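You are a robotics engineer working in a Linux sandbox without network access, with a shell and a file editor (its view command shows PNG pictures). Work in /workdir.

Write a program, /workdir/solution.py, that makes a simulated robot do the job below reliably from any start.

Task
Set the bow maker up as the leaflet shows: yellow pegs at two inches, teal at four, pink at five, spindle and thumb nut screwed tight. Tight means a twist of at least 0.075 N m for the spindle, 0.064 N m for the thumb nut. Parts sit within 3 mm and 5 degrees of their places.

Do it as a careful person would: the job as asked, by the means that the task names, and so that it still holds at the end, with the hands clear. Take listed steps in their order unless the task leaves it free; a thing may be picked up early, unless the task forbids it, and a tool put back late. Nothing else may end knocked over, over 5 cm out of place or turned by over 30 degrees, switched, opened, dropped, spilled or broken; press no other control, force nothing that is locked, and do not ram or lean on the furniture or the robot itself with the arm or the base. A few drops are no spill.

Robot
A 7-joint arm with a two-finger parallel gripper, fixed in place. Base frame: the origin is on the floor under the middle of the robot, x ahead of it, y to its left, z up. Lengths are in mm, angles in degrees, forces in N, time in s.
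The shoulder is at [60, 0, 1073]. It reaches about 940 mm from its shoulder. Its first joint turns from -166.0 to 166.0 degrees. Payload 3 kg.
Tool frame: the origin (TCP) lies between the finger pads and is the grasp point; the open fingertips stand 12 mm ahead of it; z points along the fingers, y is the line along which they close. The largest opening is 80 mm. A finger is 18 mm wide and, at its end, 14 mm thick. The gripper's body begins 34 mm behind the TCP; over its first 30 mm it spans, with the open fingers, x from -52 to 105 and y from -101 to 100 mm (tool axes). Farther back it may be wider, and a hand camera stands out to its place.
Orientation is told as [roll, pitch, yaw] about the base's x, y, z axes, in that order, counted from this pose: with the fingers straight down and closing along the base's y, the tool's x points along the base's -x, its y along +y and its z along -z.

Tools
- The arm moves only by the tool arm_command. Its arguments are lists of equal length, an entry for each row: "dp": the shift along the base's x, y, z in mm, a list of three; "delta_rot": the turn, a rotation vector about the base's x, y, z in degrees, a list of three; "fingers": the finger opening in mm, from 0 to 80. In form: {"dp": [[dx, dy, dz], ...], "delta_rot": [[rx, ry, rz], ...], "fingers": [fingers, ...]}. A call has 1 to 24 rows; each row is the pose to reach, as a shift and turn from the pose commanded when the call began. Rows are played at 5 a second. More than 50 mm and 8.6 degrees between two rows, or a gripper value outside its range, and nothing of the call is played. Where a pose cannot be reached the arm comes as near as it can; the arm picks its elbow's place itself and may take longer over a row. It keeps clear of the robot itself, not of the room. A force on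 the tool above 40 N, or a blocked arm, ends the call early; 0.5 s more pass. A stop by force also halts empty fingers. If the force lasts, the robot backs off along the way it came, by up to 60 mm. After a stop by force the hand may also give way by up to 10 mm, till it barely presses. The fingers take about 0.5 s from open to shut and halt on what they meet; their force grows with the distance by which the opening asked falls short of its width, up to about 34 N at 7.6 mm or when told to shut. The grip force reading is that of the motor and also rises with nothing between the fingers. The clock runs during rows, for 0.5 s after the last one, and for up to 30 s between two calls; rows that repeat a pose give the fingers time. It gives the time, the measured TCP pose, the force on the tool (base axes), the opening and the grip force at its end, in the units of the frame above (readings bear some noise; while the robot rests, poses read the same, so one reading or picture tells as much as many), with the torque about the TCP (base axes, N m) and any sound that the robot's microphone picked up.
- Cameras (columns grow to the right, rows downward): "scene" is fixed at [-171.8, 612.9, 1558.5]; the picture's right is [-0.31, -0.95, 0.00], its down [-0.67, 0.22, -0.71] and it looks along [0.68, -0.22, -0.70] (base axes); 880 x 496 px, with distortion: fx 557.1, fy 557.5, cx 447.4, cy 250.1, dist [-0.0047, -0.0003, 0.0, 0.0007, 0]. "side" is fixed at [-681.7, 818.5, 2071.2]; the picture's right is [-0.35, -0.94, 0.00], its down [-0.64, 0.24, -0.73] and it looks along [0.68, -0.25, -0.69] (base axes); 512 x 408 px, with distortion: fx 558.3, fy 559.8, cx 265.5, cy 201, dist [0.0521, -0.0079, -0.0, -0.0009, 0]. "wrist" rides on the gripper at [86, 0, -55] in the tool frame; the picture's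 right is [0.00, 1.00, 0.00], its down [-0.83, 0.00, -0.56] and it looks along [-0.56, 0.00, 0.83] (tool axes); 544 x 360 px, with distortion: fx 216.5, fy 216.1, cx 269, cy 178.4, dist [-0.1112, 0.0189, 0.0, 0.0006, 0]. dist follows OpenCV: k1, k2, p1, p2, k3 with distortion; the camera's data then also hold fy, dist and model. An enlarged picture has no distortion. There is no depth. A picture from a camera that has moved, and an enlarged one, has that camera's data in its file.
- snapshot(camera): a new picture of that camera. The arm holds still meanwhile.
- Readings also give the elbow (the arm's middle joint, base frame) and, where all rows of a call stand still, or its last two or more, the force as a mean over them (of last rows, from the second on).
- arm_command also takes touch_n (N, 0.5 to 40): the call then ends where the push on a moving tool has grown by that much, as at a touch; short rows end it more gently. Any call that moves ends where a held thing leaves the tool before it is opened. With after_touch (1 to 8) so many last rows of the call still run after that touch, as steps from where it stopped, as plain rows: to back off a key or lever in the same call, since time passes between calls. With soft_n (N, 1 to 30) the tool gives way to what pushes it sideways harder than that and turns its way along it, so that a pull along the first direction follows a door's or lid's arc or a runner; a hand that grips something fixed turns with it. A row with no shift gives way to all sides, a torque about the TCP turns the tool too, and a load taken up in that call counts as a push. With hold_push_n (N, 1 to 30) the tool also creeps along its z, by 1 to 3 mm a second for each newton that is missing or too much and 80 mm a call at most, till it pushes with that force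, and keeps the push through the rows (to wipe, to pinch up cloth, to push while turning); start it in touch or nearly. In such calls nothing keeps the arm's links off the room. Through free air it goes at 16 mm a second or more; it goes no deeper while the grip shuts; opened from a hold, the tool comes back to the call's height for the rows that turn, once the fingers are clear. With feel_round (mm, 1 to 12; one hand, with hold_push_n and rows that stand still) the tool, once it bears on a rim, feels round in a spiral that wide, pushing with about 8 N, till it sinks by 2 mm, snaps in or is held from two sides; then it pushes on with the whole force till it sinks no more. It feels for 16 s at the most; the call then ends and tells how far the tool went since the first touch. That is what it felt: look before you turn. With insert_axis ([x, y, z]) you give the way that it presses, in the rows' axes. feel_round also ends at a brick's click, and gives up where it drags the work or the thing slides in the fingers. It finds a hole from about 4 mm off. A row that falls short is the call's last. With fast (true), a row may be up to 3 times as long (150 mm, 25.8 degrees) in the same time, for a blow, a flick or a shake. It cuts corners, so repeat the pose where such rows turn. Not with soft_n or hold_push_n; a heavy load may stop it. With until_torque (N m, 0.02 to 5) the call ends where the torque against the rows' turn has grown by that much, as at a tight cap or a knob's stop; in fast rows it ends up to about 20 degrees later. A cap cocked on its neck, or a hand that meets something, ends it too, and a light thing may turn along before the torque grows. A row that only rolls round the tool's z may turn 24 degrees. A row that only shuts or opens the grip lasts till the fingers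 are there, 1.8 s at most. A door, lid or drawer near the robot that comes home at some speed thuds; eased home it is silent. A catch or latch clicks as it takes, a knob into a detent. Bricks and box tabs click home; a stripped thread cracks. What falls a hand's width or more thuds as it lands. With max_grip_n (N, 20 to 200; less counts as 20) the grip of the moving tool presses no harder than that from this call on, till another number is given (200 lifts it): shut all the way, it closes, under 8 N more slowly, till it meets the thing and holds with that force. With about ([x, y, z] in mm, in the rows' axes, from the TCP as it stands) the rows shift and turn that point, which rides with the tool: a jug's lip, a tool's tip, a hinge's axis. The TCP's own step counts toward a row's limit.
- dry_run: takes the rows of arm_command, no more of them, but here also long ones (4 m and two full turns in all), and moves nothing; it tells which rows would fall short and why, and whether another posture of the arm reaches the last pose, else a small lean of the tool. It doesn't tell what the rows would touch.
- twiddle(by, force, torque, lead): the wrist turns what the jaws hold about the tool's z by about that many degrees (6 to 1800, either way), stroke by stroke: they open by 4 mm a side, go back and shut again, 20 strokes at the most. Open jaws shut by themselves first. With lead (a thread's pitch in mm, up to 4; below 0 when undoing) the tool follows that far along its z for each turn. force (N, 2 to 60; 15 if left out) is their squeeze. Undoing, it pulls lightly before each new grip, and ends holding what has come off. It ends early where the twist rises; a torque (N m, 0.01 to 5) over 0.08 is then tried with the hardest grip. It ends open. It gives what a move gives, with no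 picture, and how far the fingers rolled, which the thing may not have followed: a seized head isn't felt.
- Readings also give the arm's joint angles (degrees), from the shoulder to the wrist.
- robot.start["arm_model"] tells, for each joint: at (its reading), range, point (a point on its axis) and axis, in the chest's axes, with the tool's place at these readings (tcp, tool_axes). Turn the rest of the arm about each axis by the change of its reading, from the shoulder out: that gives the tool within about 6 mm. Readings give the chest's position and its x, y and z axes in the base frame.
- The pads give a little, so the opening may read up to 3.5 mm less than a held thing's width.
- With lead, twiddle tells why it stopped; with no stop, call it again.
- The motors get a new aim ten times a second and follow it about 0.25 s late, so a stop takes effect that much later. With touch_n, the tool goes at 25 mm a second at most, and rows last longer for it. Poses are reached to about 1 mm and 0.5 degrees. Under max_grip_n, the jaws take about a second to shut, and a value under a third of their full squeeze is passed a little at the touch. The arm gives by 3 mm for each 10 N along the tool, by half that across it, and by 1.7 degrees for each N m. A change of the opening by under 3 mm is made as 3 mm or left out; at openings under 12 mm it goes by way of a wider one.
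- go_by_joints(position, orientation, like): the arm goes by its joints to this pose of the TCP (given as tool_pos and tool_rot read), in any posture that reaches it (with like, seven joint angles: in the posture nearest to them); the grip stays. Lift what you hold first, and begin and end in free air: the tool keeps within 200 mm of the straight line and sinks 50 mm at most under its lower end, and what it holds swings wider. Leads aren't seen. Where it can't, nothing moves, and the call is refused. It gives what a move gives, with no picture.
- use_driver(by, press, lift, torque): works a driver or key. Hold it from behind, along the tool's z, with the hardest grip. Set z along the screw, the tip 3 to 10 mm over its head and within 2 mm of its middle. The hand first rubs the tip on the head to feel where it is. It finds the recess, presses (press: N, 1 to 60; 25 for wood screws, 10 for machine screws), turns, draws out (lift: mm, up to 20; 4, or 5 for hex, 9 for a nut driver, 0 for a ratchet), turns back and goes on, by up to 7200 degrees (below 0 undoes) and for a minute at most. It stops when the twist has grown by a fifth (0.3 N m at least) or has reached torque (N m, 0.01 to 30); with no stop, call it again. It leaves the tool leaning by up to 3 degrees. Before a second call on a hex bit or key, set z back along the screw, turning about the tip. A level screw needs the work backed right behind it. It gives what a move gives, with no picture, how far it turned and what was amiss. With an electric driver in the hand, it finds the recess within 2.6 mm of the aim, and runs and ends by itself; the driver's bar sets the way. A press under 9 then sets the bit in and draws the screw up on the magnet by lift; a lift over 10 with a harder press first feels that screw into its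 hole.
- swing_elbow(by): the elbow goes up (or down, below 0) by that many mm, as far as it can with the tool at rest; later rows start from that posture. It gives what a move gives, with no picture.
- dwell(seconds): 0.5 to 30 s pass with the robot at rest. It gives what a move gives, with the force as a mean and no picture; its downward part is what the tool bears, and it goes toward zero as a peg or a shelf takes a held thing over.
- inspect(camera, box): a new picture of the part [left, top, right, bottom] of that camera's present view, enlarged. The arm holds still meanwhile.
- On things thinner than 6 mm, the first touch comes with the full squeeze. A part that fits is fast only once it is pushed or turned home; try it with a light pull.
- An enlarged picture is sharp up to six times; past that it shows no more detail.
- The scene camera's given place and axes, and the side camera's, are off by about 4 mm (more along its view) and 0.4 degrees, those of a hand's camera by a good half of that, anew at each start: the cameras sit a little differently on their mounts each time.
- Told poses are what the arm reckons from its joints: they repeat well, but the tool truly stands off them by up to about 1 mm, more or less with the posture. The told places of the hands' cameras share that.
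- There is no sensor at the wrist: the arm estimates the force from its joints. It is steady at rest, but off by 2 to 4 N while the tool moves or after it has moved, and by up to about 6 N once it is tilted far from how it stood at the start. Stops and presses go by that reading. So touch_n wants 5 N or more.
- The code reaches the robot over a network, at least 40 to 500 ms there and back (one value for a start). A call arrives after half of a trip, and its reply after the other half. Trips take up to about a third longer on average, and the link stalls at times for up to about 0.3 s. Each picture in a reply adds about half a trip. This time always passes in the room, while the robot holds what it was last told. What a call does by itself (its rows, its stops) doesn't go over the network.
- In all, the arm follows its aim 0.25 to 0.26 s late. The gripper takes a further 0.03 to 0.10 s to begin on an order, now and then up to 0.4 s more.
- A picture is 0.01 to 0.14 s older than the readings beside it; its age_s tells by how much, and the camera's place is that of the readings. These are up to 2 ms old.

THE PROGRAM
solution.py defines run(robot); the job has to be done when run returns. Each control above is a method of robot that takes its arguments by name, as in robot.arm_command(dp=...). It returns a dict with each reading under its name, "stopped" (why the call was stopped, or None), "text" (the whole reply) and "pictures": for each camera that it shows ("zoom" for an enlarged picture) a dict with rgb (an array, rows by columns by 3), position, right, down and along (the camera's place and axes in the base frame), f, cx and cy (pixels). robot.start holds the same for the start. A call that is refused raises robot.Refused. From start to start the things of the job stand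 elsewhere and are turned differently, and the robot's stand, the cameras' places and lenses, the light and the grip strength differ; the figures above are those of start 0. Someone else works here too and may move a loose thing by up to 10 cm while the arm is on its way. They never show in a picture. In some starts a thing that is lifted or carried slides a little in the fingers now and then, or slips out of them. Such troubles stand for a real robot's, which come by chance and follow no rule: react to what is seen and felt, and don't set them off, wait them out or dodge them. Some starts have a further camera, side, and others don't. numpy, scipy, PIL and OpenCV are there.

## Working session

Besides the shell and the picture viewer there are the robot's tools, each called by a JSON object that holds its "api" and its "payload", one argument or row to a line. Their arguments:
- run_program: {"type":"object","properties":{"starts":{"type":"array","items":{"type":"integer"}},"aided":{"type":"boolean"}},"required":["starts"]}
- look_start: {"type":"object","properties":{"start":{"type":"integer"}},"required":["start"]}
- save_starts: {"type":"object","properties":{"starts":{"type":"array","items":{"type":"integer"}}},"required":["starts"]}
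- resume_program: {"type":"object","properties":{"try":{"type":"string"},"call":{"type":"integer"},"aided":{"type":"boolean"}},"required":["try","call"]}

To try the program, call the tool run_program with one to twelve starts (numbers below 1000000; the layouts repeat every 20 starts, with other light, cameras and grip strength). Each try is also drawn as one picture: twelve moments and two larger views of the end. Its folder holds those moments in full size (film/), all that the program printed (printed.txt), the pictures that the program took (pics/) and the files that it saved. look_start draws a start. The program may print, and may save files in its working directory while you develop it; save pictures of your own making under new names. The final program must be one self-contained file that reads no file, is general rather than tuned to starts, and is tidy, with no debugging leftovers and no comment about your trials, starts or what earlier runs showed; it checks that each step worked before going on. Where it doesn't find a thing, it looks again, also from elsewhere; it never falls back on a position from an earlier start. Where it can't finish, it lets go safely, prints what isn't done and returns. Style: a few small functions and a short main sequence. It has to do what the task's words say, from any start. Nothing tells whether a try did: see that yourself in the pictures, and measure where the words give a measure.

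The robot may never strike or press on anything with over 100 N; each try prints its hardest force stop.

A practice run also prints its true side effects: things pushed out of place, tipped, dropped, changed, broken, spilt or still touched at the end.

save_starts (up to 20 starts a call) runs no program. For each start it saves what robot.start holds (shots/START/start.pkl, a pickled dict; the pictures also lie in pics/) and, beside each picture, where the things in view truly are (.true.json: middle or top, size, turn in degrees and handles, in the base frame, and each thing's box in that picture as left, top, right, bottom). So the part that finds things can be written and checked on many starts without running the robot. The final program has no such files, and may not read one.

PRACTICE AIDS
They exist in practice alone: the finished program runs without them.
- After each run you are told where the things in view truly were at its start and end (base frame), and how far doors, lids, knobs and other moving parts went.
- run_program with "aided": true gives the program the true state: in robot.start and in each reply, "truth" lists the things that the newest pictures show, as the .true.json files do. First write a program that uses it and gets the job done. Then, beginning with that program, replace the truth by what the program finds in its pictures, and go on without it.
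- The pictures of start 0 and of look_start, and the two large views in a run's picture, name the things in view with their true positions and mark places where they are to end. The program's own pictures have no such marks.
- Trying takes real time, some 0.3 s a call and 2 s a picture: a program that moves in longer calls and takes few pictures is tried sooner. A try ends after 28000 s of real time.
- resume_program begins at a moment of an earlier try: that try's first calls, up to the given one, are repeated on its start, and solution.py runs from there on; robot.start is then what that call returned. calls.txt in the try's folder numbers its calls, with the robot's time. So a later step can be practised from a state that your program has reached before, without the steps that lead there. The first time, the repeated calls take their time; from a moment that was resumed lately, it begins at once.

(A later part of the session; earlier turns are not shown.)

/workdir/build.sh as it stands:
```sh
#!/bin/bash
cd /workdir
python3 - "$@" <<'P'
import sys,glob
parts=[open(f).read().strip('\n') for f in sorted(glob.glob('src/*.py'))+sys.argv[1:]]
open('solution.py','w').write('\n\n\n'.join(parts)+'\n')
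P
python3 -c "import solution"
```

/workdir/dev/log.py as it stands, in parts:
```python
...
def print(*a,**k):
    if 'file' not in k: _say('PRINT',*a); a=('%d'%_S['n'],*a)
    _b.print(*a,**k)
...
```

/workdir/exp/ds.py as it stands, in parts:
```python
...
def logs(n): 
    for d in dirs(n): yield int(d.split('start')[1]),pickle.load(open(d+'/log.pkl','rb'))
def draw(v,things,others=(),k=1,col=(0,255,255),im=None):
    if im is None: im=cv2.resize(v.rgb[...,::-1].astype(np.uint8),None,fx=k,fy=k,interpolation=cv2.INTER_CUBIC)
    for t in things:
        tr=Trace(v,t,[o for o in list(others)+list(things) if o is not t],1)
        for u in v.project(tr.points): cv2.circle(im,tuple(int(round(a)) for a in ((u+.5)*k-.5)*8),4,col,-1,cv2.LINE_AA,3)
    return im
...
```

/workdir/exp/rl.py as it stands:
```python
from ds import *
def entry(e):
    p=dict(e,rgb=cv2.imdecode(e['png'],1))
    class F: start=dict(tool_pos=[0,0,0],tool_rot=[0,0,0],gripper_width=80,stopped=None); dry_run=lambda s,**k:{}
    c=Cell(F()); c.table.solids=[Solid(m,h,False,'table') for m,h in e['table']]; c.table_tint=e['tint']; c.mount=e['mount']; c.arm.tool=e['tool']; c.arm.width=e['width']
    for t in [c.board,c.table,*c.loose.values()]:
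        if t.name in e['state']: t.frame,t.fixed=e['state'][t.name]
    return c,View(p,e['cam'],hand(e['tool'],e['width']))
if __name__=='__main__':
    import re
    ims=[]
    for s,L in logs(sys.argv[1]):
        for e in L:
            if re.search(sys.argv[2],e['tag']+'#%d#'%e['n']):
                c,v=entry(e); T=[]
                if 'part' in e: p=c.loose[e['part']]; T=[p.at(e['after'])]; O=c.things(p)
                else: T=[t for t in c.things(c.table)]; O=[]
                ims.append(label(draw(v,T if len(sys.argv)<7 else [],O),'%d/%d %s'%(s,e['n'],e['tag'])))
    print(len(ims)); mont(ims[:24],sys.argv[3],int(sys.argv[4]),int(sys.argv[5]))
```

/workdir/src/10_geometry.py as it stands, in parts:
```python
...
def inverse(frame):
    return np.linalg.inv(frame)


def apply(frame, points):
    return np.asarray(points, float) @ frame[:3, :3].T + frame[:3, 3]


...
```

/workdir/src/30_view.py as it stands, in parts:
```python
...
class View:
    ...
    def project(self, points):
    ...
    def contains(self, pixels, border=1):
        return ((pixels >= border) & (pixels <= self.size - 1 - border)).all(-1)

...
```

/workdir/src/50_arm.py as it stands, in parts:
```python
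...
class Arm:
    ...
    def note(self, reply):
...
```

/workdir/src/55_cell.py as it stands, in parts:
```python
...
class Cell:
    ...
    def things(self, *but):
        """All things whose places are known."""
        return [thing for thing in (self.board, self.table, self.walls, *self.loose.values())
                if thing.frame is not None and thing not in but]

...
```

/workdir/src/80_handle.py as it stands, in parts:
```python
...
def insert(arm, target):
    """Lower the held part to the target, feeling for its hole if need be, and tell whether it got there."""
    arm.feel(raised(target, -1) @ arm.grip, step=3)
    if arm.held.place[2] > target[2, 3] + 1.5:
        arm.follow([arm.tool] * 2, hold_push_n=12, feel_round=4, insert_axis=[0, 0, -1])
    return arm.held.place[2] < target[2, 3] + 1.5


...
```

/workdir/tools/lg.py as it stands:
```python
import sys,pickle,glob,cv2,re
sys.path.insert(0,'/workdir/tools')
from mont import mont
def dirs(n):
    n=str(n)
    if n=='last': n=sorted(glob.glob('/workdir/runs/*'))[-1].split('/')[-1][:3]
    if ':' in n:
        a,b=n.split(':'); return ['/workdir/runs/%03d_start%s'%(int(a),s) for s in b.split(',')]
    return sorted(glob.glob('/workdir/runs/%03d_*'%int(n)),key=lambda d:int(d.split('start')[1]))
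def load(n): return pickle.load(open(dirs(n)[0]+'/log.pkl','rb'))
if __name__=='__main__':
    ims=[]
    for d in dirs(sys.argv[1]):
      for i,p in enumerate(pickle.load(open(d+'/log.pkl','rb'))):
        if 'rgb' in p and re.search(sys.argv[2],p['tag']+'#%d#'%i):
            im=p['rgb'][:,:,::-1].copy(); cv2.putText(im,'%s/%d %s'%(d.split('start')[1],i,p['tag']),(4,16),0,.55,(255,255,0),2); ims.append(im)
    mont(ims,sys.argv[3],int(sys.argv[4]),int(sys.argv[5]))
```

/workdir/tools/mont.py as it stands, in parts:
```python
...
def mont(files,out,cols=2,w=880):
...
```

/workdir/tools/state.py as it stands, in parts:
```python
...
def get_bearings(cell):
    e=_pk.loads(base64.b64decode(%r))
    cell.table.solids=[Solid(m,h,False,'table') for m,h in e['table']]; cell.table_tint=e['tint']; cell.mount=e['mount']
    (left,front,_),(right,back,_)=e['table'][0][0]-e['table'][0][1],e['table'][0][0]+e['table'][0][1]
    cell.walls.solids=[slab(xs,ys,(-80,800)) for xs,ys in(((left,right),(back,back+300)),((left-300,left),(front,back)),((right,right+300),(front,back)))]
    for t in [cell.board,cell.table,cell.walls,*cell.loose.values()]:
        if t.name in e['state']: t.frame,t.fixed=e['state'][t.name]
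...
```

```bash
cd /workdir; cat > tools/d.sh <<'P'
#!/bin/bash
# d.sh RUN start from to [exclude regex]
awk -v a=$3 -v b=$4 '$1>=a && $1<=b' /workdir/runs/$(printf %03d $1)_start$2/dev.txt | grep -v -E "${5:-zzzz}" | sed -E 's/^ *([0-9]+) +[0-9.]+ +/\1 /; s/arm_ //; s/, /,/g; s/stopped in row ([0-9]+): the force on the tool changed by as much as was asked;[a-z ]*/touch@\1 /' | cut -c1-${W:-210}
P
chmod +x tools/d.sh; W=330 tools/d.sh 16 0 195 250 "travel|back_off|take |open|approach"; grep -h "twid" runs/016_start{0,3,11}/dev.txt | sed -E 's/ +/ /g' | cut -c1-200
```

```text
195 put/start_thread 6 [396.7,522.1,850.3] [0.1,-0.6,-7.7] err [-0.1,-0.1,-5.0] F [3.0,0.7,-3.1] w 25.1 j7 60.4   
202 MEASURE place thumb nut d [-0.3,0.0,-3.6] [-0.3,-0.9,0.0] q [0.68,0.88] vs truth [-0.8,-0.1,0.8]
203 tighten/feel 15 [396.4,522.2,853.2] [-0.1,0.0,172.3] err [0.3,0.3,-0.6] F [1.1,0.1,0.3] w 35.7 j7 -106.8   
204 tighten twid 0 [396.2,522.1,849.4] [0.3,0.7,71.5]  F [0.1,-0.4,-0.3] w 38.8 j7 -12.5 1000.0  
205 tighten twid 0 [396.7,522.4,845.9] [0.0,1.2,47.1]  F [0.2,-0.6,-1.5] w 38.8 j7 9.9 951.0 STOP the twist at the wrist rose to the torque asked for 
206 tighten twid 0 [396.5,522.1,845.8] [0.0,1.3,42.6]  F [-0.1,-0.1,-1.5] w 38.8 j7 14.0 2.0 STOP the twist at the wrist rose to the torque asked for 
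209 MEASURE place thumb nut d [1.8,1.5,0.3] [0.2,-0.1,0.0] q [0.92,0.89] vs truth [1.0,1.3,-0.9]
210 PLAN ribbon guide final cost 0.8 grip [0.0,0.0,28.0] 0/-37 > 0/37 0.2s
215 MEASURE rest ribbon guide d [-0.5,0.7,0.0] [0.0,0.0,0.1] q [0.91,0.92] vs truth [-1.1,0.7,0.3]
217 take/feel 11 [230.3,578.5,812.1] [0.0,-0.1,81.2] err [0.4,-0.2,-1.2] F [0.2,-1.0,-0.5] w 35.7 j7 -2.4   
218 take/shut 2 [230.3,578.6,812.4] [0.0,-0.1,81.2] err [0.0,0.1,0.3] F [0.4,-1.0,-0.3] w 23.6 j7 -2.4   
219 put/feel 5 [229.7,578.7,834.8] [0.0,-0.1,81.2] err [-0.6,0.1,0.4] F [0.7,-1.0,-1.9] w 23.9 j7 -2.6   
225 MEASURE hand ribbon guide d [0.2,0.0,-0.1] [-0.0,0.1,0.0] q [0.85,0.86,0.86] vs truth [-0.2,1.0,0.8]
225 AIM [-0.3,0.36,0.0] 0.83
226 put 2 [431.6,487.0,834.8] [0.2,-0.2,134.7] err [-0.3,-0.3,-0.5] F [-0.3,-0.8,-0.9] w 23.9 j7 -76.9   
227 put/insert/feel 8 [431.9,487.5,814.4] [-0.2,-0.3,135.2] err [0.0,0.2,3.1] F [-0.8,-2.5,4.7] w 23.9 j7 -76.9   
228 put/insert 2 [429.1,489.4,813.2] [-1.1,-0.8,135.5] err [-2.8,1.9,-1.2] F [1.4,-2.5,2.7] w 23.9 j7 -76.3   
231 MEASURE place ribbon guide d [-0.3,0.3,0.1] [0.1,-0.2,-0.0] q [0.87,0.91] vs truth [-1.0,0.2,-1.5]
232 PLAN far dowel final cost 0.3 grip [0.0,0.0,42.0] 0/-72 > 0/-67 0.2s
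237 MEASURE rest far dowel d [-0.4,1.8,-0.0] [0.0,-0.0,-0.0] q [0.95,0.95] vs truth [-1.5,0.6,0.3]
239 take/feel 11 [772.2,234.2,841.3] [-0.1,-0.1,-9.4] err [0.7,0.6,-0.0] F [0.7,-1.1,-0.1] w 20.1 j7 21.6   
240 take/shut 2 [772.3,234.2,840.6] [-0.1,0.0,-9.4] err [0.1,0.0,-0.7] F [0.6,-0.7,-0.5] w 9.9 j7 21.6   
241 put/feel 5 [772.0,233.8,863.4] [-0.1,-0.1,-9.4] err [-0.3,-0.4,0.8] F [0.4,0.6,-2.2] w 9.9 j7 21.7   
244 MEASURE hand far dowel d [0.0,-0.1,0.1] [0.1,-0.1,0.0] q [0.87,0.9,0.91] vs truth [-1.4,0.5,-0.0]
244 AIM [-0.27,0.29,0.0] 0.95
245 put 2 [557.6,386.0,864.2] [0.3,-0.1,15.0] err [0.1,0.2,0.5] F [0.9,-1.3,-0.1] w 9.9 j7 18.5   
246 put/insert/feel 9 [557.3,385.7,856.2] [0.3,0.0,15.0] err [-0.2,-0.1,16.5] F [0.8,-0.4,-1.9] w 9.9 j7 18.4  STOP touch@6 
247 put/insert 2 [553.6,383.3,848.4] [-0.1,-0.7,14.4] err [-3.7,-2.4,-7.8] F [4.0,-0.7,6.2] w 9.9 j7 19.8   
248 put/feel 5 [551.8,383.3,863.4] [-0.2,0.0,14.4] err [-1.8,0.0,-5.0] F [0.4,-1.3,-1.0] w 9.9 j7 19.9   
 116 262.7 tighten twid 0 [396.6, 522.3, 827.7] [0.2, 0.2, 71.5] F [0.9, -1.6, -1.2] w 19.4 j7 -11.7 1000.0 
 117 331.0 tighten twid 0 [396.7, 522.2, 824.4] [0.1, 0.8, 93.9] F [-0.2, -0.5, -0.2] w 19.4 j7 -30.0 925.0 STOP the twist at the wrist rose to the torque asked for 
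 118 342.1 tighten twid 0 [396.7, 521.6, 823.8] [0.0, 0.8, 90.2] F [0.1, 0.0, -1.1] w 19.4 j7 -26.6 2.0 STOP the twist at the wrist rose to the torque asked for 
 204 549.0 tighten twid 0 [396.2, 522.1, 849.4] [0.3, 0.7, 71.5] F [0.1, -0.4, -0.3] w 38.8 j7 -12.5 1000.0 
 205 618.9 tighten twid 0 [396.7, 522.4, 845.9] [0.0, 1.2, 47.1] F [0.2, -0.6, -1.5] w 38.8 j7 9.9 951.0 STOP the twist at the wrist rose to the torque asked for 
 206 630.0 tighten twid 0 [396.5, 522.1, 845.8] [0.0, 1.3, 42.6] F [-0.1, -0.1, -1.5] w 38.8 j7 14.0 2.0 STOP the twist at the wrist rose to the torque asked for 
 109 256.6 tighten twid 0 [397.4, 592.4, 828.8] [0.6, 0.2, 74.0] F [1.5, 0.3, -0.1] w 19.5 j7 -4.9 1000.0 
 110 324.9 tighten twid 0 [397.3, 592.4, 825.6] [0.3, 0.6, 97.3] F [1.4, 1.9, 0.6] w 19.5 j7 -25.0 933.0 STOP the twist at the wrist rose to the torque asked for 
 111 335.9 tighten twid 0 [397.3, 592.0, 825.7] [0.1, 0.6, 96.0] F [0.7, -1.7, -0.1] w 19.5 j7 -23.6 2.0 STOP the twist at the wrist rose to the torque asked for 
 197 524.9 tighten twid 0 [397.2, 592.6, 850.7] [0.2, 0.9, 74.6] F [2.8, 1.1, 0.4] w 38.6 j7 -5.9 1000.0 
 198 586.8 tighten twid 0 [397.1, 593.0, 847.8] [-0.9, 0.4, -25.5] F [0.3, -0.9, -0.5] w 38.6 j7 84.5 1000.0 
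 199 598.2 tighten twid 0 [397.1, 593.0, 847.7] [-0.9, 0.4, -36.7] F [1.2, 0.1, 0.2] w 38.6 j7 94.6 2.0 STOP the twist at the wrist rose to the torque asked for 
 101 253.0 tighten twid 0 [398.2, 452.1, 828.2] [-0.4, -0.4, 67.1] F [0.4, -0.9, -1.3] w 19.2 j7 -11.6 1000.0 
 102 319.4 tighten twid 0 [397.9, 451.1, 825.6] [-0.5, -0.5, 94.7] F [-0.8, -2.2, -0.5] w 19.2 j7 -35.8 899.0 STOP the twist at the wrist rose to the torque asked for 
 103 330.3 tighten twid 0 [397.9, 451.0, 825.7] [-0.2, -0.5, 91.6] F [-0.9, 1.1, -0.7] w 19.2 j7 -33.2 2.0 STOP the twist at the wrist rose to the torque asked for 
 190 533.6 tighten twid 0 [397.9, 451.4, 850.6] [0.1, 0.2, 67.4] F [-0.8, -0.6, -0.7] w 38.5 j7 -13.8 1000.0 
 191 604.5 tighten twid 0 [397.4, 451.2, 848.6] [0.5, 0.1, 39.7] F [-0.7, -1.9, -0.6] w 38.5 j7 11.4 952.0 STOP the twist at the wrist rose to the torque asked for 
 192 615.7 tighten twid 0 [397.5, 451.3, 848.6] [0.4, 0.0, 36.3] F [-0.4, 0.1, -1.5] w 38.8 j7 14.8 1.0 STOP the twist at the wrist rose to the torque asked for 
```

```bash
cd /workdir; grep -h "put/insert" runs/016_start{3,11}/dev.txt | sed -E 's/ +/ /g' | cut -c1-150 | awk '($1>405 && $1<436)'; python3 tools/state.py 16:0 244
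cat > dev/x1.py <<'P'
def _run(robot):
    cell=Cell(robot); get_bearings(cell); arm=cell.arm; arm.is_shut=True
    def go(dz,**k):
        r=robot.arm_command(dp=[[0,0,dz]]*3,delta_rot=[[0,0,0]]*3,fingers=[0]*3,**k); arm.note(r); _b.print(r['tool_pos'][2],r['mean force'] if 'mean force' in r else r['force'],r.get('sound',''),(r['stopped'] or '')[:30],end=' | ')
    def tr():
        t=robot.snapshot(camera='wrist')['truth']; _b.print([x['foot_top_z'] for x in t if x['name']=='tall dowel'])
    for i in range(12): go(-2.5)
    tr()
    for i in range(10): go(2.5)
    tr()
P
./build.sh dev/log.py dev/state.py dev/x1.py
```

```text
 423 998.7 put/insert/feel arm_ 9 [557.4, 456.3, 857.4] [0.2, 0.1, 15.0] err [0.6, 0.4, 16.9] F [2.7, 0.1, 0.5] w 10.1 j7 23.3 STOP stopped in row 6: 
 424 1016.1 put/insert arm_ 2 [556.6, 458.7, 848.9] [-0.2, 0.0, 13.9] err [-0.8, 2.4, -8.5] F [-0.6, -2.2, 9.2] w 9.8 j7 25.2 
 430 1022.6 put/insert/feel arm_ 8 [556.7, 455.5, 852.1] [0.0, 0.8, 15.2] err [0.2, 0.2, 13.5] F [1.3, 0.9, 3.6] w 9.8 j7 23.4 STOP stopped in row 6: 
 431 1039.8 put/insert arm_ 2 [559.5, 458.8, 846.5] [-0.1, 0.8, 14.8] err [2.8, 3.3, -5.6] F [-0.1, -3.6, 9.3] w 9.8 j7 24.3 
 417 1091.7 put/insert/feel arm_ 9 [558.5, 314.3, 853.6] [-0.2, -15.7, 45.4] err [0.5, -0.5, 14.2] F [-1.1, -1.7, -1.4] w 9.8 j7 -14.1 STOP stopped in
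 418 1108.8 put/insert arm_ 2 [550.7, 314.2, 847.6] [-1.5, -16.2, 44.4] err [-7.8, -0.1, -6.0] F [1.3, -2.5, 7.6] w 9.8 j7 -10.1 
 424 1115.3 put/insert/feel arm_ 8 [557.9, 314.6, 857.5] [0.2, -15.3, 44.4] err [0.1, -0.2, 18.1] F [-0.4, -1.2, -0.4] w 9.8 j7 -13.4 STOP stopped in 
 425 1124.0 put/insert arm_ 2 [553.1, 314.1, 849.9] [-1.2, -15.3, 44.6] err [-4.8, -0.5, -7.6] F [-0.9, -2.6, 1.9] w 9.8 j7 -10.8 STOP stopped in row 
 431 1130.1 put/insert/feel arm_ 8 [558.0, 315.0, 852.2] [0.1, -12.8, 44.2] err [0.1, 0.1, 16.1] F [-1.7, -1.2, 1.0] w 9.8 j7 -11.9 STOP stopped in ro
 432 1147.3 put/insert arm_ 2 [557.6, 318.9, 846.5] [-0.5, -12.3, 44.3] err [-0.4, 3.9, -5.7] F [-1.7, -6.8, 8.4] w 9.8 j7 -10.1 
hand far dowel 244
```

{"api": "resume_program", "payload": {
  "try": "016_start0",
  "call": 245,
  "aided": true
}}

```text
start 0: the program ran to its end; ended at 735 s after 25 calls; force stops 0; side effects: bm dowel0 is still touched; picture: runs/017_start0/film.png
truly, at the start (base frame, mm): tall dowel middle [773.0, 233.0, 799.0], turned -54.0 degrees; tall dowel middle [797.0, 199.0, 799.0], turned -54.0 degrees; loop peg middle [737.0, 207.0, 775.0], turned -54.0 degrees; loop peg middle [691.0, 122.0, 775.0], turned -54.0 degrees; loop peg middle [702.0, 181.0, 775.0], turned -54.0 degrees; loop peg middle [762.0, 173.0, 775.0], turned -54.0 degrees; loop peg middle [666.0, 156.0, 775.0], turned -54.0 degrees; loop peg middle [726.0, 147.0, 775.0], turned -54.0 degrees; ribbon guide middle [231.0, 578.0, 785.0], turned 81.0 degrees; cork washer middle [224.0, 533.0, 766.0], turned -9.0 degrees; dotted ribbon reel middle [299.0, 354.0, 760.0], turned -161.0 degrees; wooden disc middle [411.0, 354.0, 745.0], turned -150.0 degrees; spindle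 middle [396.0, 771.0, 750.0], turned 173.0 degrees; thumb nut middle [463.0, 302.0, 747.0], turned -130.0 degrees; peg block middle [732.0, 177.0, 748.0], turned -54.0 degrees
truly, at the end (base frame, mm): tall dowel middle [558.0, 385.0, 817.0], turned -29.0 degrees; tall dowel middle [797.0, 199.0, 799.0], turned -54.0 degrees; loop peg middle [737.0, 207.0, 775.0], turned -54.0 degrees; loop peg middle [691.0, 122.0, 775.0], turned -54.0 degrees; loop peg middle [702.0, 181.0, 775.0], turned -54.0 degrees; loop peg middle [762.0, 173.0, 775.0], turned -54.0 degrees; loop peg middle [666.0, 156.0, 775.0], turned -54.0 degrees; loop peg middle [726.0, 147.0, 775.0], turned -54.0 degrees; ribbon guide middle [433.0, 486.0, 787.0], turned 135.0 degrees; cork washer middle [398.0, 522.0, 776.0], turned -165.0 degrees; dotted ribbon reel middle [398.0, 522.0, 798.0], turned -162.0 degrees; wooden disc middle [398.0, 522.0, 823.0], turned -135.0 degrees; spindle middle [397.0, 522.0, 798.0], turned -75.0 degrees; thumb nut middle [397.0, 522.0, 837.0], turned -1.0 degrees; leaflet middle [733.0, 505.0, 888.0], turned -42.0 degrees; peg block middle [732.0, 177.0, 748.0], turned -54.0 degrees
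861.2 [0.36, -0.37, -0.69]   | 859.2 [0.0, -0.09, -1.49]   | 856.6 [-0.14, -0.72, -0.36]   | 853.6 [0.22, -1.09, 0.7]   | 853.6 [0.19, -1.53, 2.57]   | 853.6 [-0.84, -2.32, 8.14]   | 852.7 [-1.65, -2.14, 11.44]   | 850.6 [0.12, -0.89, 11.52]   | 848.3 [0.97, -1.7, 10.38]   | 845.7 [0.87, -0.87, 10.44]   | 842.4 [1.78, -0.21, 10.93]   | 842.4 [-0.15, -2.2, 16.27]   | [[746.0, 856.0], [744.0, 854.0]]
842.4 [1.3, -0.89, 10.27]   | 842.4 [2.51, 0.01, 6.34]   | 842.3 [3.81, 0.9, 0.68]   | 842.5 [4.97, 0.74, -3.1]   | 842.5 [4.59, 0.91, -8.33]   | 842.8 [4.78, 0.61, -11.4]   | 846.9 [1.44, -1.49, -13.32]   | 850.1 [-0.14, -0.87, -12.79]   | 852.2 [0.35, -1.2, -13.56]   | 859.0 [0.5, 0.3, -2.08]   | [[762.0, 872.0], [744.0, 854.0]]
```

```bash
cd /workdir; W=300; export W; for a in "3 222 223" "3 269 270" "3 354 355" "3 500 501" "7 57 65" "10 71 79" "11 602 603"; do echo "== $a"; tools/d.sh 16 $a | sed -E 's/ F \[[^]]*\]//; s/out of reach, ?approached as far as the arm can//; s/\(1 is at the shoulder\)//'; done
```

```text
== 3 222 223
222 put/open 1 [429.6,557.2,813.8] [-0.8,-0.3,135.4] err [-0.1,0.0,-0.1] w 33.9 j7 -65.8   
223 put/back_off 4 [427.0,555.7,862.6] [-0.5,-0.7,135.4] err [-2.3,-0.8,-6.2] w 33.9 j7 -67.3   
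223 PRINT the arm stopped short: out of reach
== 3 269 270
269 put/open 1 [430.3,555.2,814.2] [-2.0,0.2,133.5] err [-0.1,0.1,-0.2] w 33.9 j7 -64.8   
270 put/back_off 4 [422.7,552.5,863.6] [-0.6,-0.1,133.5] err [-6.1,-1.5,-5.6] w 33.9 j7 -66.2   
270 PRINT the arm stopped short: out of reach
== 3 354 355
354 put/open 1 [430.3,554.9,814.1] [-1.8,-0.5,134.2] err [0.2,-0.2,0.0] w 33.9 j7 -69.9   
355 put/back_off 4 [423.6,553.6,863.0] [-0.6,-0.7,134.2] err [-5.8,0.2,-6.1] w 33.9 j7 -70.7   
355 PRINT the arm stopped short: out of reach
== 3 500 501
500 let_go/put/back_off 4 [777.0,314.3,889.2] [0.2,4.1,1.1] err [0.4,-0.5,-0.2] w 19.9 j7 19.2   
501 survey/travel 4 [775.9,313.9,994.2] [0.3,3.9,1.1] err [-1.1,-0.4,-7.9] w 19.9 j7 21.0    : row 3 (row 3: the arm is stretched; short by 9.0 mm and 0.0 degrees)
501 PRINT the arm stopped short: out of reach
== 7 57 65
57 put/feel 3 [315.4,399.0,769.2] [0.1,49.7,172.4] err [-0.1,0.3,0.1] w 11.2 j7 -22.1   
58 put/travel 3 [315.5,398.6,828.6] [0.1,49.8,172.4] err [0.1,-0.4,0.0] w 11.2 j7 -28.6   
59 put/travel 22 [567.9,348.5,828.9] [0.1,-48.2,89.4] err [0.0,0.3,0.3] w 11.2 j7 83.5   
60 MEASURE hand spindle d [0.2,-0.0,0.3] [-0.0,0.1,0.3] q [0.76,0.76,0.77] vs truth [0.1,-0.2,0.3]
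60 AIM [0.78,0.43,0.0] 0.63
61 put 2 [567.9,348.7,819.6] [-0.7,-48.0,90.5] err [-0.6,0.3,-0.3] w 11.2 j7 82.2   
62 put/insert/feel 5 [568.9,348.4,806.5] [0.0,-48.7,90.0] err [0.4,-0.0,1.6] w 11.2 j7 80.7   
63 put/open 1 [569.1,348.3,805.1] [0.0,-48.7,90.0] err [0.2,-0.1,-1.4] w 22.3 j7 80.6   
64 put/back_off 4 [566.6,321.1,828.7] [-0.8,-48.5,90.3] err [-2.5,14.1,-12.7] w 22.3 j7 79.1    : row 3 (row 3: joint 5,6 at its end ; short by 19.0 mm and 1.0 degrees)
64 PRINT the arm stopped short: out of reach
65 let_go/open 1 [566.7,321.2,828.7] [-0.8,-48.5,90.3] err [0.1,0.1,0.0] w 22.3 j7 79.1   
== 10 71 79
71 put/feel 3 [116.6,581.8,766.4] [-0.4,39.8,-13.8] err [-0.4,-0.3,-0.4] w 11.2 j7 44.3   
72 put/travel 4 [117.5,581.9,847.1] [-0.4,39.9,-13.9] err [0.9,0.1,-0.0] w 11.2 j7 50.5   
73 put/travel 16 [378.9,467.5,847.6] [0.3,-58.1,0.0] err [-0.2,0.3,0.5] w 11.2 j7 117.7   
74 MEASURE hand spindle d [0.0,0.2,0.3] [-0.0,0.1,0.6] q [0.8,0.82,0.8] vs truth [0.8,-0.4,0.5]
74 AIM [0.59,0.08,0.0] 0.89
75 put 2 [379.5,467.5,838.2] [-1.3,-58.5,0.9] err [0.1,-0.1,-0.1] w 11.2 j7 118.0   
76 put/insert/feel 5 [378.9,467.2,824.8] [-1.1,-58.0,1.1] err [-0.5,-0.4,1.5] w 11.2 j7 115.9   
77 put/open 1 [378.9,467.2,824.8] [-1.2,-58.0,1.3] err [0.0,0.0,0.0] w 22.3 j7 115.8   
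78 put/back_off 4 [378.0,467.2,824.8] [-1.2,-58.0,1.3] err [45.7,-0.1,-29.1] w 22.3 j7 115.8    : row 1 (row 1: the arm would meet the robot's body; short by 17.0 mm and 0.0 degrees)
78 PRINT the arm stopped short: out of reach
79 let_go/open 1 [378.0,467.2,824.8] [-1.2,-58.0,1.3] err [0.0,0.0,0.0] w 22.3 j7 115.8   
== 11 602 603
602 let_go/back_off 4 [823.4,272.7,896.0] [-0.4,-1.2,42.7] err [0.3,0.5,0.5] w 19.9 j7 -24.0   
603 survey/travel 4 [821.1,271.6,942.4] [-0.4,-1.2,42.7] err [-2.3,-1.1,-59.1] w 19.9 j7 -23.8    : row 2 (row 2: the arm is stretched; short by 24.0 mm and 0.0 degrees)
603 PRINT the arm stopped short: out of reach
```

```bash
cd /workdir; for a in "3 28 46" "10 28 46" "11 28 40"; do echo "== $a"; tools/d.sh 16 $a "travel|approach|take |back_off|open|STOCK|AIM| put 2" | sed -E 's/ F \[[^]]*\]//'; done; grep -E "PLAN|PRINT|MEASURE" runs/016_start4/dev.txt | cut -c1-170 | head -24;  python3 exp/rl.py 16:3,10,11 'spindle#([34].)#' v/a.png 4 400
```

```text
== 3 28 46
28 PLAN spindle stopover cost 5.1 grip [0.0,0.0,0.0] 8/22 > 8/-105 4.7s
33 MEASURE rest spindle d [-0.2,1.1,-0.0] [0.0,0.0,-0.8] q [0.77,0.78] vs truth [0.0,0.2,-0.5]
35 take/feel 10 [392.0,679.4,754.6] [-0.1,-8.1,129.3] err [0.4,0.5,-0.0] w 38.2 j7 -70.0   
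36 take/shut 2 [392.2,679.3,754.5] [-0.1,-8.1,128.9] err [0.2,-0.1,-0.1] w 27.3 j7 -69.7   
37 put/feel 6 [391.2,679.0,780.2] [0.0,-8.1,128.8] err [-1.0,-0.3,-0.3] w 27.3 j7 -69.3   
41 MEASURE hand spindle d [-0.4,0.2,-0.2] [0.0,-0.0,0.0] q [0.74,0.75,0.75] vs truth [-0.0,0.1,0.2]
42 put 2 [273.4,577.9,759.3] [0.0,-8.1,11.7] err [-0.2,0.1,0.1] w 27.3 j7 47.4   
43 put/insert/feel 3 [273.8,578.0,754.6] [0.0,-8.1,11.7] err [0.2,0.2,1.4] w 27.3 j7 47.4   
46 MEASURE rest spindle d [0.0,0.0,0.0] [-0.0,-0.0,-0.0] q [0.19,0.21] vs truth [-0.7,10.1,0.5]
46 PRINT the spindle is not where it should be
== 10 28 46
28 PLAN spindle stopover cost 10.0 grip [-19.4,0.0,0.0] 16/26 > 16/-45 6.4s
33 MEASURE rest spindle d [-0.6,1.1,-0.0] [-0.0,0.0,-1.1] q [0.86,0.87] vs truth [-0.3,0.1,0.1]
35 take/feel 10 [276.3,559.7,772.5] [8.2,15.0,144.0] err [-0.0,-0.6,-0.2] w 22.3 j7 -58.6   
36 take/shut 2 [276.0,560.1,772.8] [8.5,14.6,144.0] err [-0.3,0.4,0.3] w 11.5 j7 -59.0   
37 put/feel 3 [275.8,560.1,783.0] [8.6,14.6,144.0] err [-0.2,0.0,0.2] w 11.5 j7 -59.2   
41 MEASURE hand spindle d [-2.3,-0.0,-0.9] [-0.2,0.0,0.1] q [0.57,0.82,0.82] vs truth [-0.8,-0.4,0.1]
42 put 2 [61.3,569.5,776.2] [7.9,-14.8,85.5] err [0.7,-0.5,-0.2] w 11.5 j7 -10.8   
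43 put/insert/feel 2 [60.6,570.3,771.9] [8.0,-15.4,85.6] err [-0.0,0.3,1.5] w 11.5 j7 -11.1   
46 MEASURE rest spindle d [0.0,0.0,0.0] [0.0,0.0,0.0] q [0.39,0.4] vs truth [-1.2,-13.2,0.1]
46 PRINT the spindle is not where it should be
== 11 28 40
28 PLAN spindle stopover cost 10.1 grip [-19.4,0.0,0.0] 16/-84 > 7/-15 5.6s
33 MEASURE rest spindle d [-1.4,0.5,-0.0] [-0.0,-0.0,-0.1] q [0.85,0.87] vs truth [0.1,-0.0,-0.1]
35 take/feel 11 [486.2,498.8,772.5] [-8.4,-14.6,15.5] err [-0.2,-0.1,-0.1] w 22.0 j7 27.6   
36 take/shut 2 [487.1,499.1,772.7] [-8.4,-14.6,15.5] err [0.9,0.3,0.2] w 11.5 j7 27.5   
37 put/feel 3 [486.6,498.8,782.8] [-8.4,-14.6,15.5] err [-0.5,-0.3,0.1] w 11.5 j7 27.7   
40 PRINT the spindle slipped out of the fingers
  28   37.3 PLAN spindle stopover cost 4.3 grip [7.3, 0.0, 50.0] 8/-15 > 8/-110 3.9s
  33   71.6 MEASURE rest spindle d [0.2, 0.4, -0.0] [0.0, 0.0, -4.0] q [0.68, 0.7] vs truth [0.1, -0.1, 0.5]
  41   84.4 MEASURE hand spindle d [-0.2, -0.0, -0.0] [-0.0, 0.2, -0.0] q [0.67, 0.68, 0.69] vs truth [0.7, 0.4, 0.7]
  46   89.3 MEASURE rest spindle d [-0.5, 0.6, -0.0] [-0.0, 0.0, 0.2] q [0.69, 0.7] vs truth [0.7, 0.0, 0.5]
  71   89.3 PLAN spindle stopover cost 4.0 grip [7.3, 0.0, 50.0] 7/-110 > 8/-110 27.1s
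  76  124.6 MEASURE rest spindle d [0.1, 0.2, -0.0] [-0.0, 0.0, 0.1] q [0.7, 0.72] vs truth [0.8, 0.2, 0.5]
  83  133.2 MEASURE hand spindle d [-0.1, -0.1, 0.2] [0.0, 0.2, 0.1] q [0.66, 0.66, 0.68] vs truth [0.1, 0.5, 0.6]
  88  138.6 MEASURE rest spindle d [0.7, -0.6, -0.0] [-0.0, 0.0, -0.1] q [0.69, 0.7] vs truth [-0.0, 0.4, 0.5]
 113  138.6 PLAN spindle stopover cost 4.0 grip [7.3, 0.0, 50.0] 7/-110 > 8/-110 25.9s
 118  172.1 MEASURE rest spindle d [-0.5, -0.3, -0.0] [-0.0, 0.0, -0.0] q [0.7, 0.72] vs truth [-0.5, 0.2, 0.5]
 125  180.7 MEASURE hand spindle d [-0.3, -0.3, 0.0] [-0.0, 0.3, 0.3] q [0.67, 0.68, 0.66] vs truth [0.1, 0.1, 0.7]
 130  185.6 MEASURE rest spindle d [-0.6, 0.5, -0.0] [-0.0, 0.0, 0.3] q [0.69, 0.7] vs truth [0.2, 0.4, 0.5]
 136  185.6 PLAN spindle stopover cost 9.5 grip [-10.2, 0.0, 50.0] 49/55 > 48/95 18.6s
 142  216.4 MEASURE rest spindle d [-0.5, 0.1, -0.0] [0.0, -0.0, 0.1] q [0.61, 0.66] vs truth [-0.3, 0.5, 0.5]
 149  229.1 MEASURE hand spindle d [0.2, -0.2, 0.3] [-0.0, 0.0, 0.1] q [0.8, 0.83, 0.82] vs truth [0.3, 0.6, 0.5]
 154  235.7 MEASURE rest spindle d [-0.8, 0.2, -0.0] [-0.0, -0.0, -0.0] q [0.78, 0.82] vs truth [-0.2, 0.0, 0.6]
 155  235.7 PLAN spindle final cost 0.0 grip [0.0, 0.0, 50.0] 0/-49 > 0/-48 0.2s
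 161  246.3 MEASURE rest spindle d [0.6, -0.4, -0.0] [0.0, -0.0, 0.0] q [0.77, 0.81] vs truth [0.4, -0.4, 0.6]
 169  261.1 MEASURE hand spindle d [0.0, 0.0, 0.0] [0.0, 0.0, 0.0] q [0.2, 0.22, 0.22] vs truth [-7.9, -6.9, 15.7]
 169  261.1 PRINT the spindle is not where it should be
 174  270.7 MEASURE hand spindle d [0.0, 0.0, 0.0] [0.0, 0.0, -0.0] q [0.19, 0.22, 0.19] vs truth [8.7, 5.8, 15.4]
 202  308.6 PRINT there is no room to take the spindle
 216  337.0 PRINT there is no room to take the spindle
 242  381.2 PRINT there is no room to take the spindle
7
```

View /workdir/v/a.png

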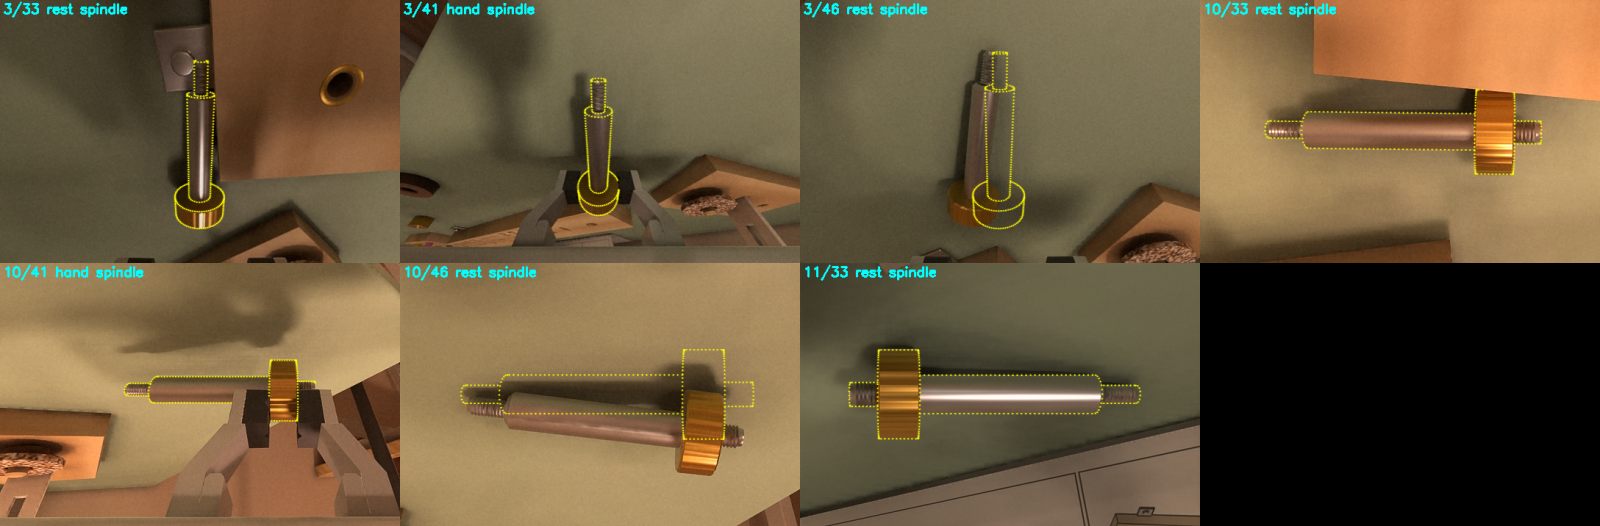

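```bash
cd /workdir; for a in "11 37 41" "4 162 178"; do echo "== $a"; tools/d.sh 16 $a ; done; grep -E "STOCK|PLAN sp" runs/016_start11/dev.txt | head -5;  python3 exp/rl.py 16:4 'spindle#(1[4-9].)#|survey#188' v/a.png 4 400
```

```text
== 11 37 41
37 put/feel 3 [486.6,498.8,782.8] [-8.4,-14.6,15.5] err [-0.5,-0.3,0.1] F [0.0,0.1,-2.7] w 11.5 j7 27.7   
38 put/travel 2 [486.2,498.8,821.6] [-8.5,-14.7,15.5] err [-0.4,0.0,-0.6] F [0.5,-0.4,-1.9] w 11.5 j7 27.2   
39 put/travel 15 [707.6,8.7,822.4] [-8.0,-0.2,32.2] err [0.6,-0.4,0.2] F [-0.5,0.3,-3.0] w 11.2 j7 -43.0   
40 put/travel 2 [706.9,9.3,787.2] [-7.8,0.2,32.8] err [-0.1,0.2,0.0] F [-0.2,-1.4,-1.4] w 0.0 j7 -45.2  STOP stopped in row 2: the held thing left the tool; the commanded pose is now the measured one 
40 PRINT the spindle slipped out of the fingers
41 let_go/open 1 [706.9,9.4,787.2] [-7.8,0.2,32.8] err [0.0,0.1,0.0] F [-0.3,-1.5,-1.5] w 22.0 j7 -45.2   
== 4 162 178
162 take 2 [533.2,324.0,858.4] [-0.1,-0.2,30.0] err [-0.2,0.4,0.3] F [1.4,1.7,1.4] w 22.2 j7 12.2   
163 take/feel 11 [533.5,323.3,818.1] [-0.1,-0.2,30.0] err [0.1,-0.3,-0.0] F [2.9,1.6,1.6] w 22.2 j7 13.8   
164 take/shut 2 [533.5,323.1,818.1] [-0.1,-0.2,30.0] err [0.0,-0.2,0.0] F [2.9,1.4,1.8] w 11.8 j7 13.7   
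165 put/feel 4 [533.5,323.1,837.1] [-0.1,-0.2,30.0] err [0.0,0.0,0.0] F [1.2,2.2,0.7] w 11.8 j7 13.0   
166 put/travel 2 [533.5,323.1,840.8] [-0.1,-0.2,30.0] err [0.0,0.0,-0.3] F [0.9,0.8,0.7] w 11.8 j7 12.8   
167 put/travel 22 [358.6,491.3,840.8] [0.3,0.3,-171.2] err [0.1,-0.3,-0.3] F [1.4,0.9,-1.2] w 11.0 j7 -103.6   
168 put/travel 5 [326.4,522.2,841.2] [-0.2,-0.5,-141.7] err [-0.2,-0.0,0.1] F [1.2,-0.6,0.5] w 11.0 j7 -127.0   
169 MEASURE hand spindle d [0.0,0.0,0.0] [0.0,0.0,0.0] q [0.2,0.22,0.22] vs truth [-7.9,-6.9,15.7]
169 PRINT the spindle is not where it should be
170 let_go/put/feel 3 [326.9,522.4,851.3] [-0.2,-0.5,-141.7] err [0.5,0.2,0.1] F [0.5,1.6,1.1] w 11.0 j7 -127.6   
171 let_go/put/travel 22 [501.5,354.4,851.4] [-0.2,0.3,59.1] err [-0.0,0.3,0.1] F [-0.2,0.5,-0.3] w 11.0 j7 -9.3   
172 let_go/put/travel 5 [533.0,322.9,851.7] [0.3,-0.5,29.9] err [-0.3,-0.6,0.4] F [2.3,1.9,2.0] w 11.0 j7 11.8   
173 let_go/put/travel 2 [533.6,323.7,840.9] [0.0,0.0,29.9] err [0.3,0.2,-0.2] F [1.9,1.5,1.1] w 11.0 j7 12.5   
174 MEASURE hand spindle d [0.0,0.0,0.0] [0.0,0.0,-0.0] q [0.19,0.22,0.19] vs truth [8.7,5.8,15.4]
175 let_go/feel 22 [534.2,324.3,839.2] [0.1,0.0,29.9] err [0.6,0.6,85.6] F [-0.2,1.4,0.9] w 11.0 j7 12.6  STOP touch@3 
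176 let_go/open 1 [534.2,324.2,839.6] [0.0,-0.1,30.0] err [0.0,-0.1,0.4] F [-0.7,1.7,1.9] w 22.1 j7 12.5   
177 let_go/back_off 4 [533.4,323.5,895.2] [0.1,-0.1,30.0] err [-0.7,-0.7,0.6] F [0.5,1.4,1.8] w 22.1 j7 10.3   
178 survey/travel 4 [533.2,323.9,1002.3] [0.1,-0.1,30.0] err [-0.2,0.4,0.2] F [1.5,2.0,0.8] w 22.1 j7 6.9   
  27   35.8 STOCK {}
  28   35.8 PLAN spindle stopover cost 10.1 grip [-19.4, 0.0, 0.0] 16/-84 > 7/-15 5.6s
  55  101.6 STOCK {'spindle': [694.0, 14.0, 754.0]}
  56  101.6 PLAN spindle stopover cost 10.6 grip [-10.2, 0.0, 50.0] 39/58 > 58/37 11.1s
  74  142.6 PLAN spindle final cost 0.1 grip [0.0, 0.0, 50.0] 0/-40 > 0/-38 0.2s
6
```

View /workdir/v/a.png

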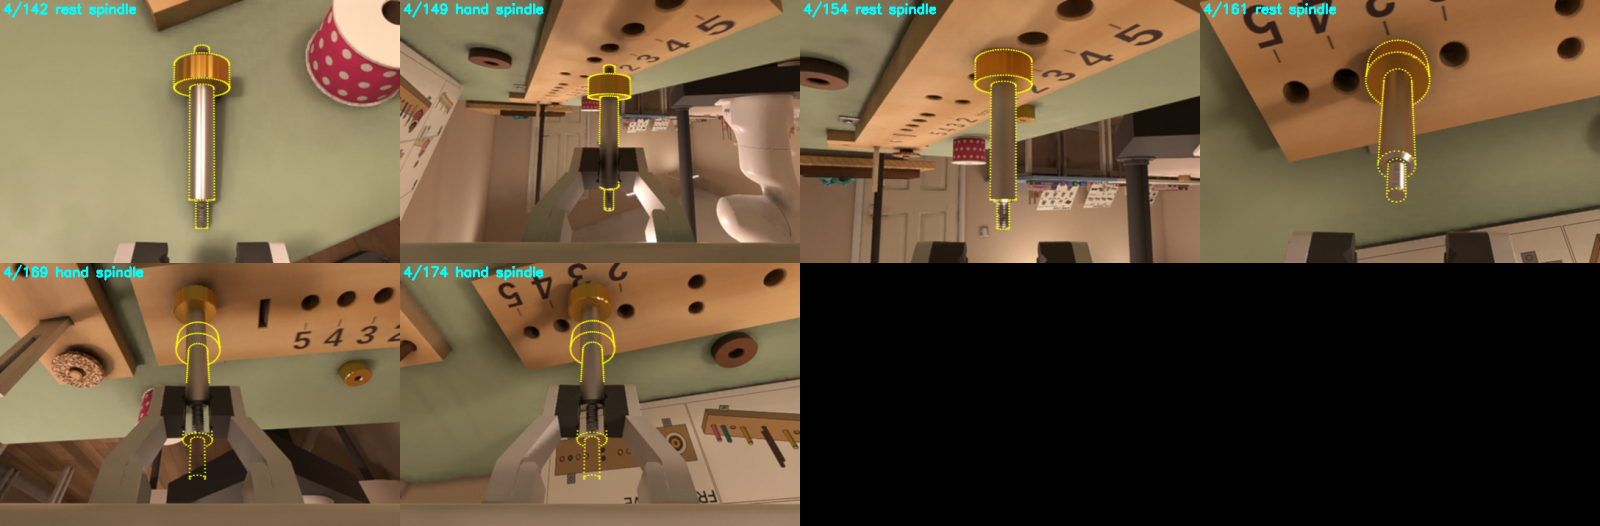

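```bash
cd /workdir; grep -E "STOCK|dry_run" runs/016_start4/dev.txt | sed -E 's/ +/ /g' | cut -c1-150 | awk '$1>178 || NR%9==2' | head -20;  python3 - <<'P'
import sys; sys.path.insert(0,'exp')
from rl import *
L=next(logs('16:4'))[1]; ims=[]
for e in L[-4:]:
    c,v=entry(e); p=c.parts[0]; im=draw(v,[p],c.things(p),3); u=(v.project(p.place)*3).astype(int)
    if v.contains(u/3): ims.append(im[max(0,u[1]-150):u[1]+150,max(0,u[0]-200):u[0]+200])
print([t for t in L[-1]['truth'] if t['name']=='spindle'],p.frame, apply(inverse(c.board.frame),p.place))
mont(ims,'v/a.png',3,450)
P
```

```text
 47 89.3 dry_run short row 1, 2, 3, 4 (row 1: the arm would meet the robot's body; short by 6.0 mm and 11.0 degrees; another posture of the arm
 56 89.3 dry_run short row 3, 4, 5, 6 (row 3: the arm would meet the robot's body; short by 8.0 mm and 159.0 degrees; another posture of the ar
 65 89.3 dry_run short row 3, 4, 5, 6 (row 3: the arm would meet the robot's body; short by 8.0 mm and 159.0 degrees; another posture of the ar
 92 138.6 dry_run short row 1, 2, 3, 4 (row 1: the arm would meet the robot's body; short by 13.0 mm and 19.0 degrees; another posture of the ar
 101 138.6 dry_run short row 3, 4, 5, 6, 8 (row 3: the arm would meet the robot's body; short by 8.0 mm and 161.0 degrees; another posture of the
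 110 138.6 dry_run short row 1, 2, 3, 6, 7 (row 1: the arm would meet the robot's body; short by 2.0 mm and 11.0 degrees; another posture of the 
 190 290.7 STOCK {'spindle': None}
 202 308.6 STOCK {'spindle': [497.0, 705.0, 755.0]}
 216 337.0 STOCK {}
 230 363.1 STOCK {'spindle': None}
 242 381.2 STOCK {'spindle': [477.0, 685.0, 755.0]}
 256 410.3 STOCK {}
 270 437.2 STOCK {}
[{'name': 'spindle', 'centre': [574.0, 357.0, 763.0], 'size': [28.0, 28.0, 89.0], 'yaw': -63.0, 'tilt': 118, 'foot_top_z': [725.0, 801.0]}] [[  0.13   0.42  -0.9  477.17]
 [  0.06  -0.91  -0.42 684.77]
 [ -0.99   0.    -0.14 754.63]
 [  0.     0.     0.     1.  ]] [-218.64  215.52   -7.5 ]
```

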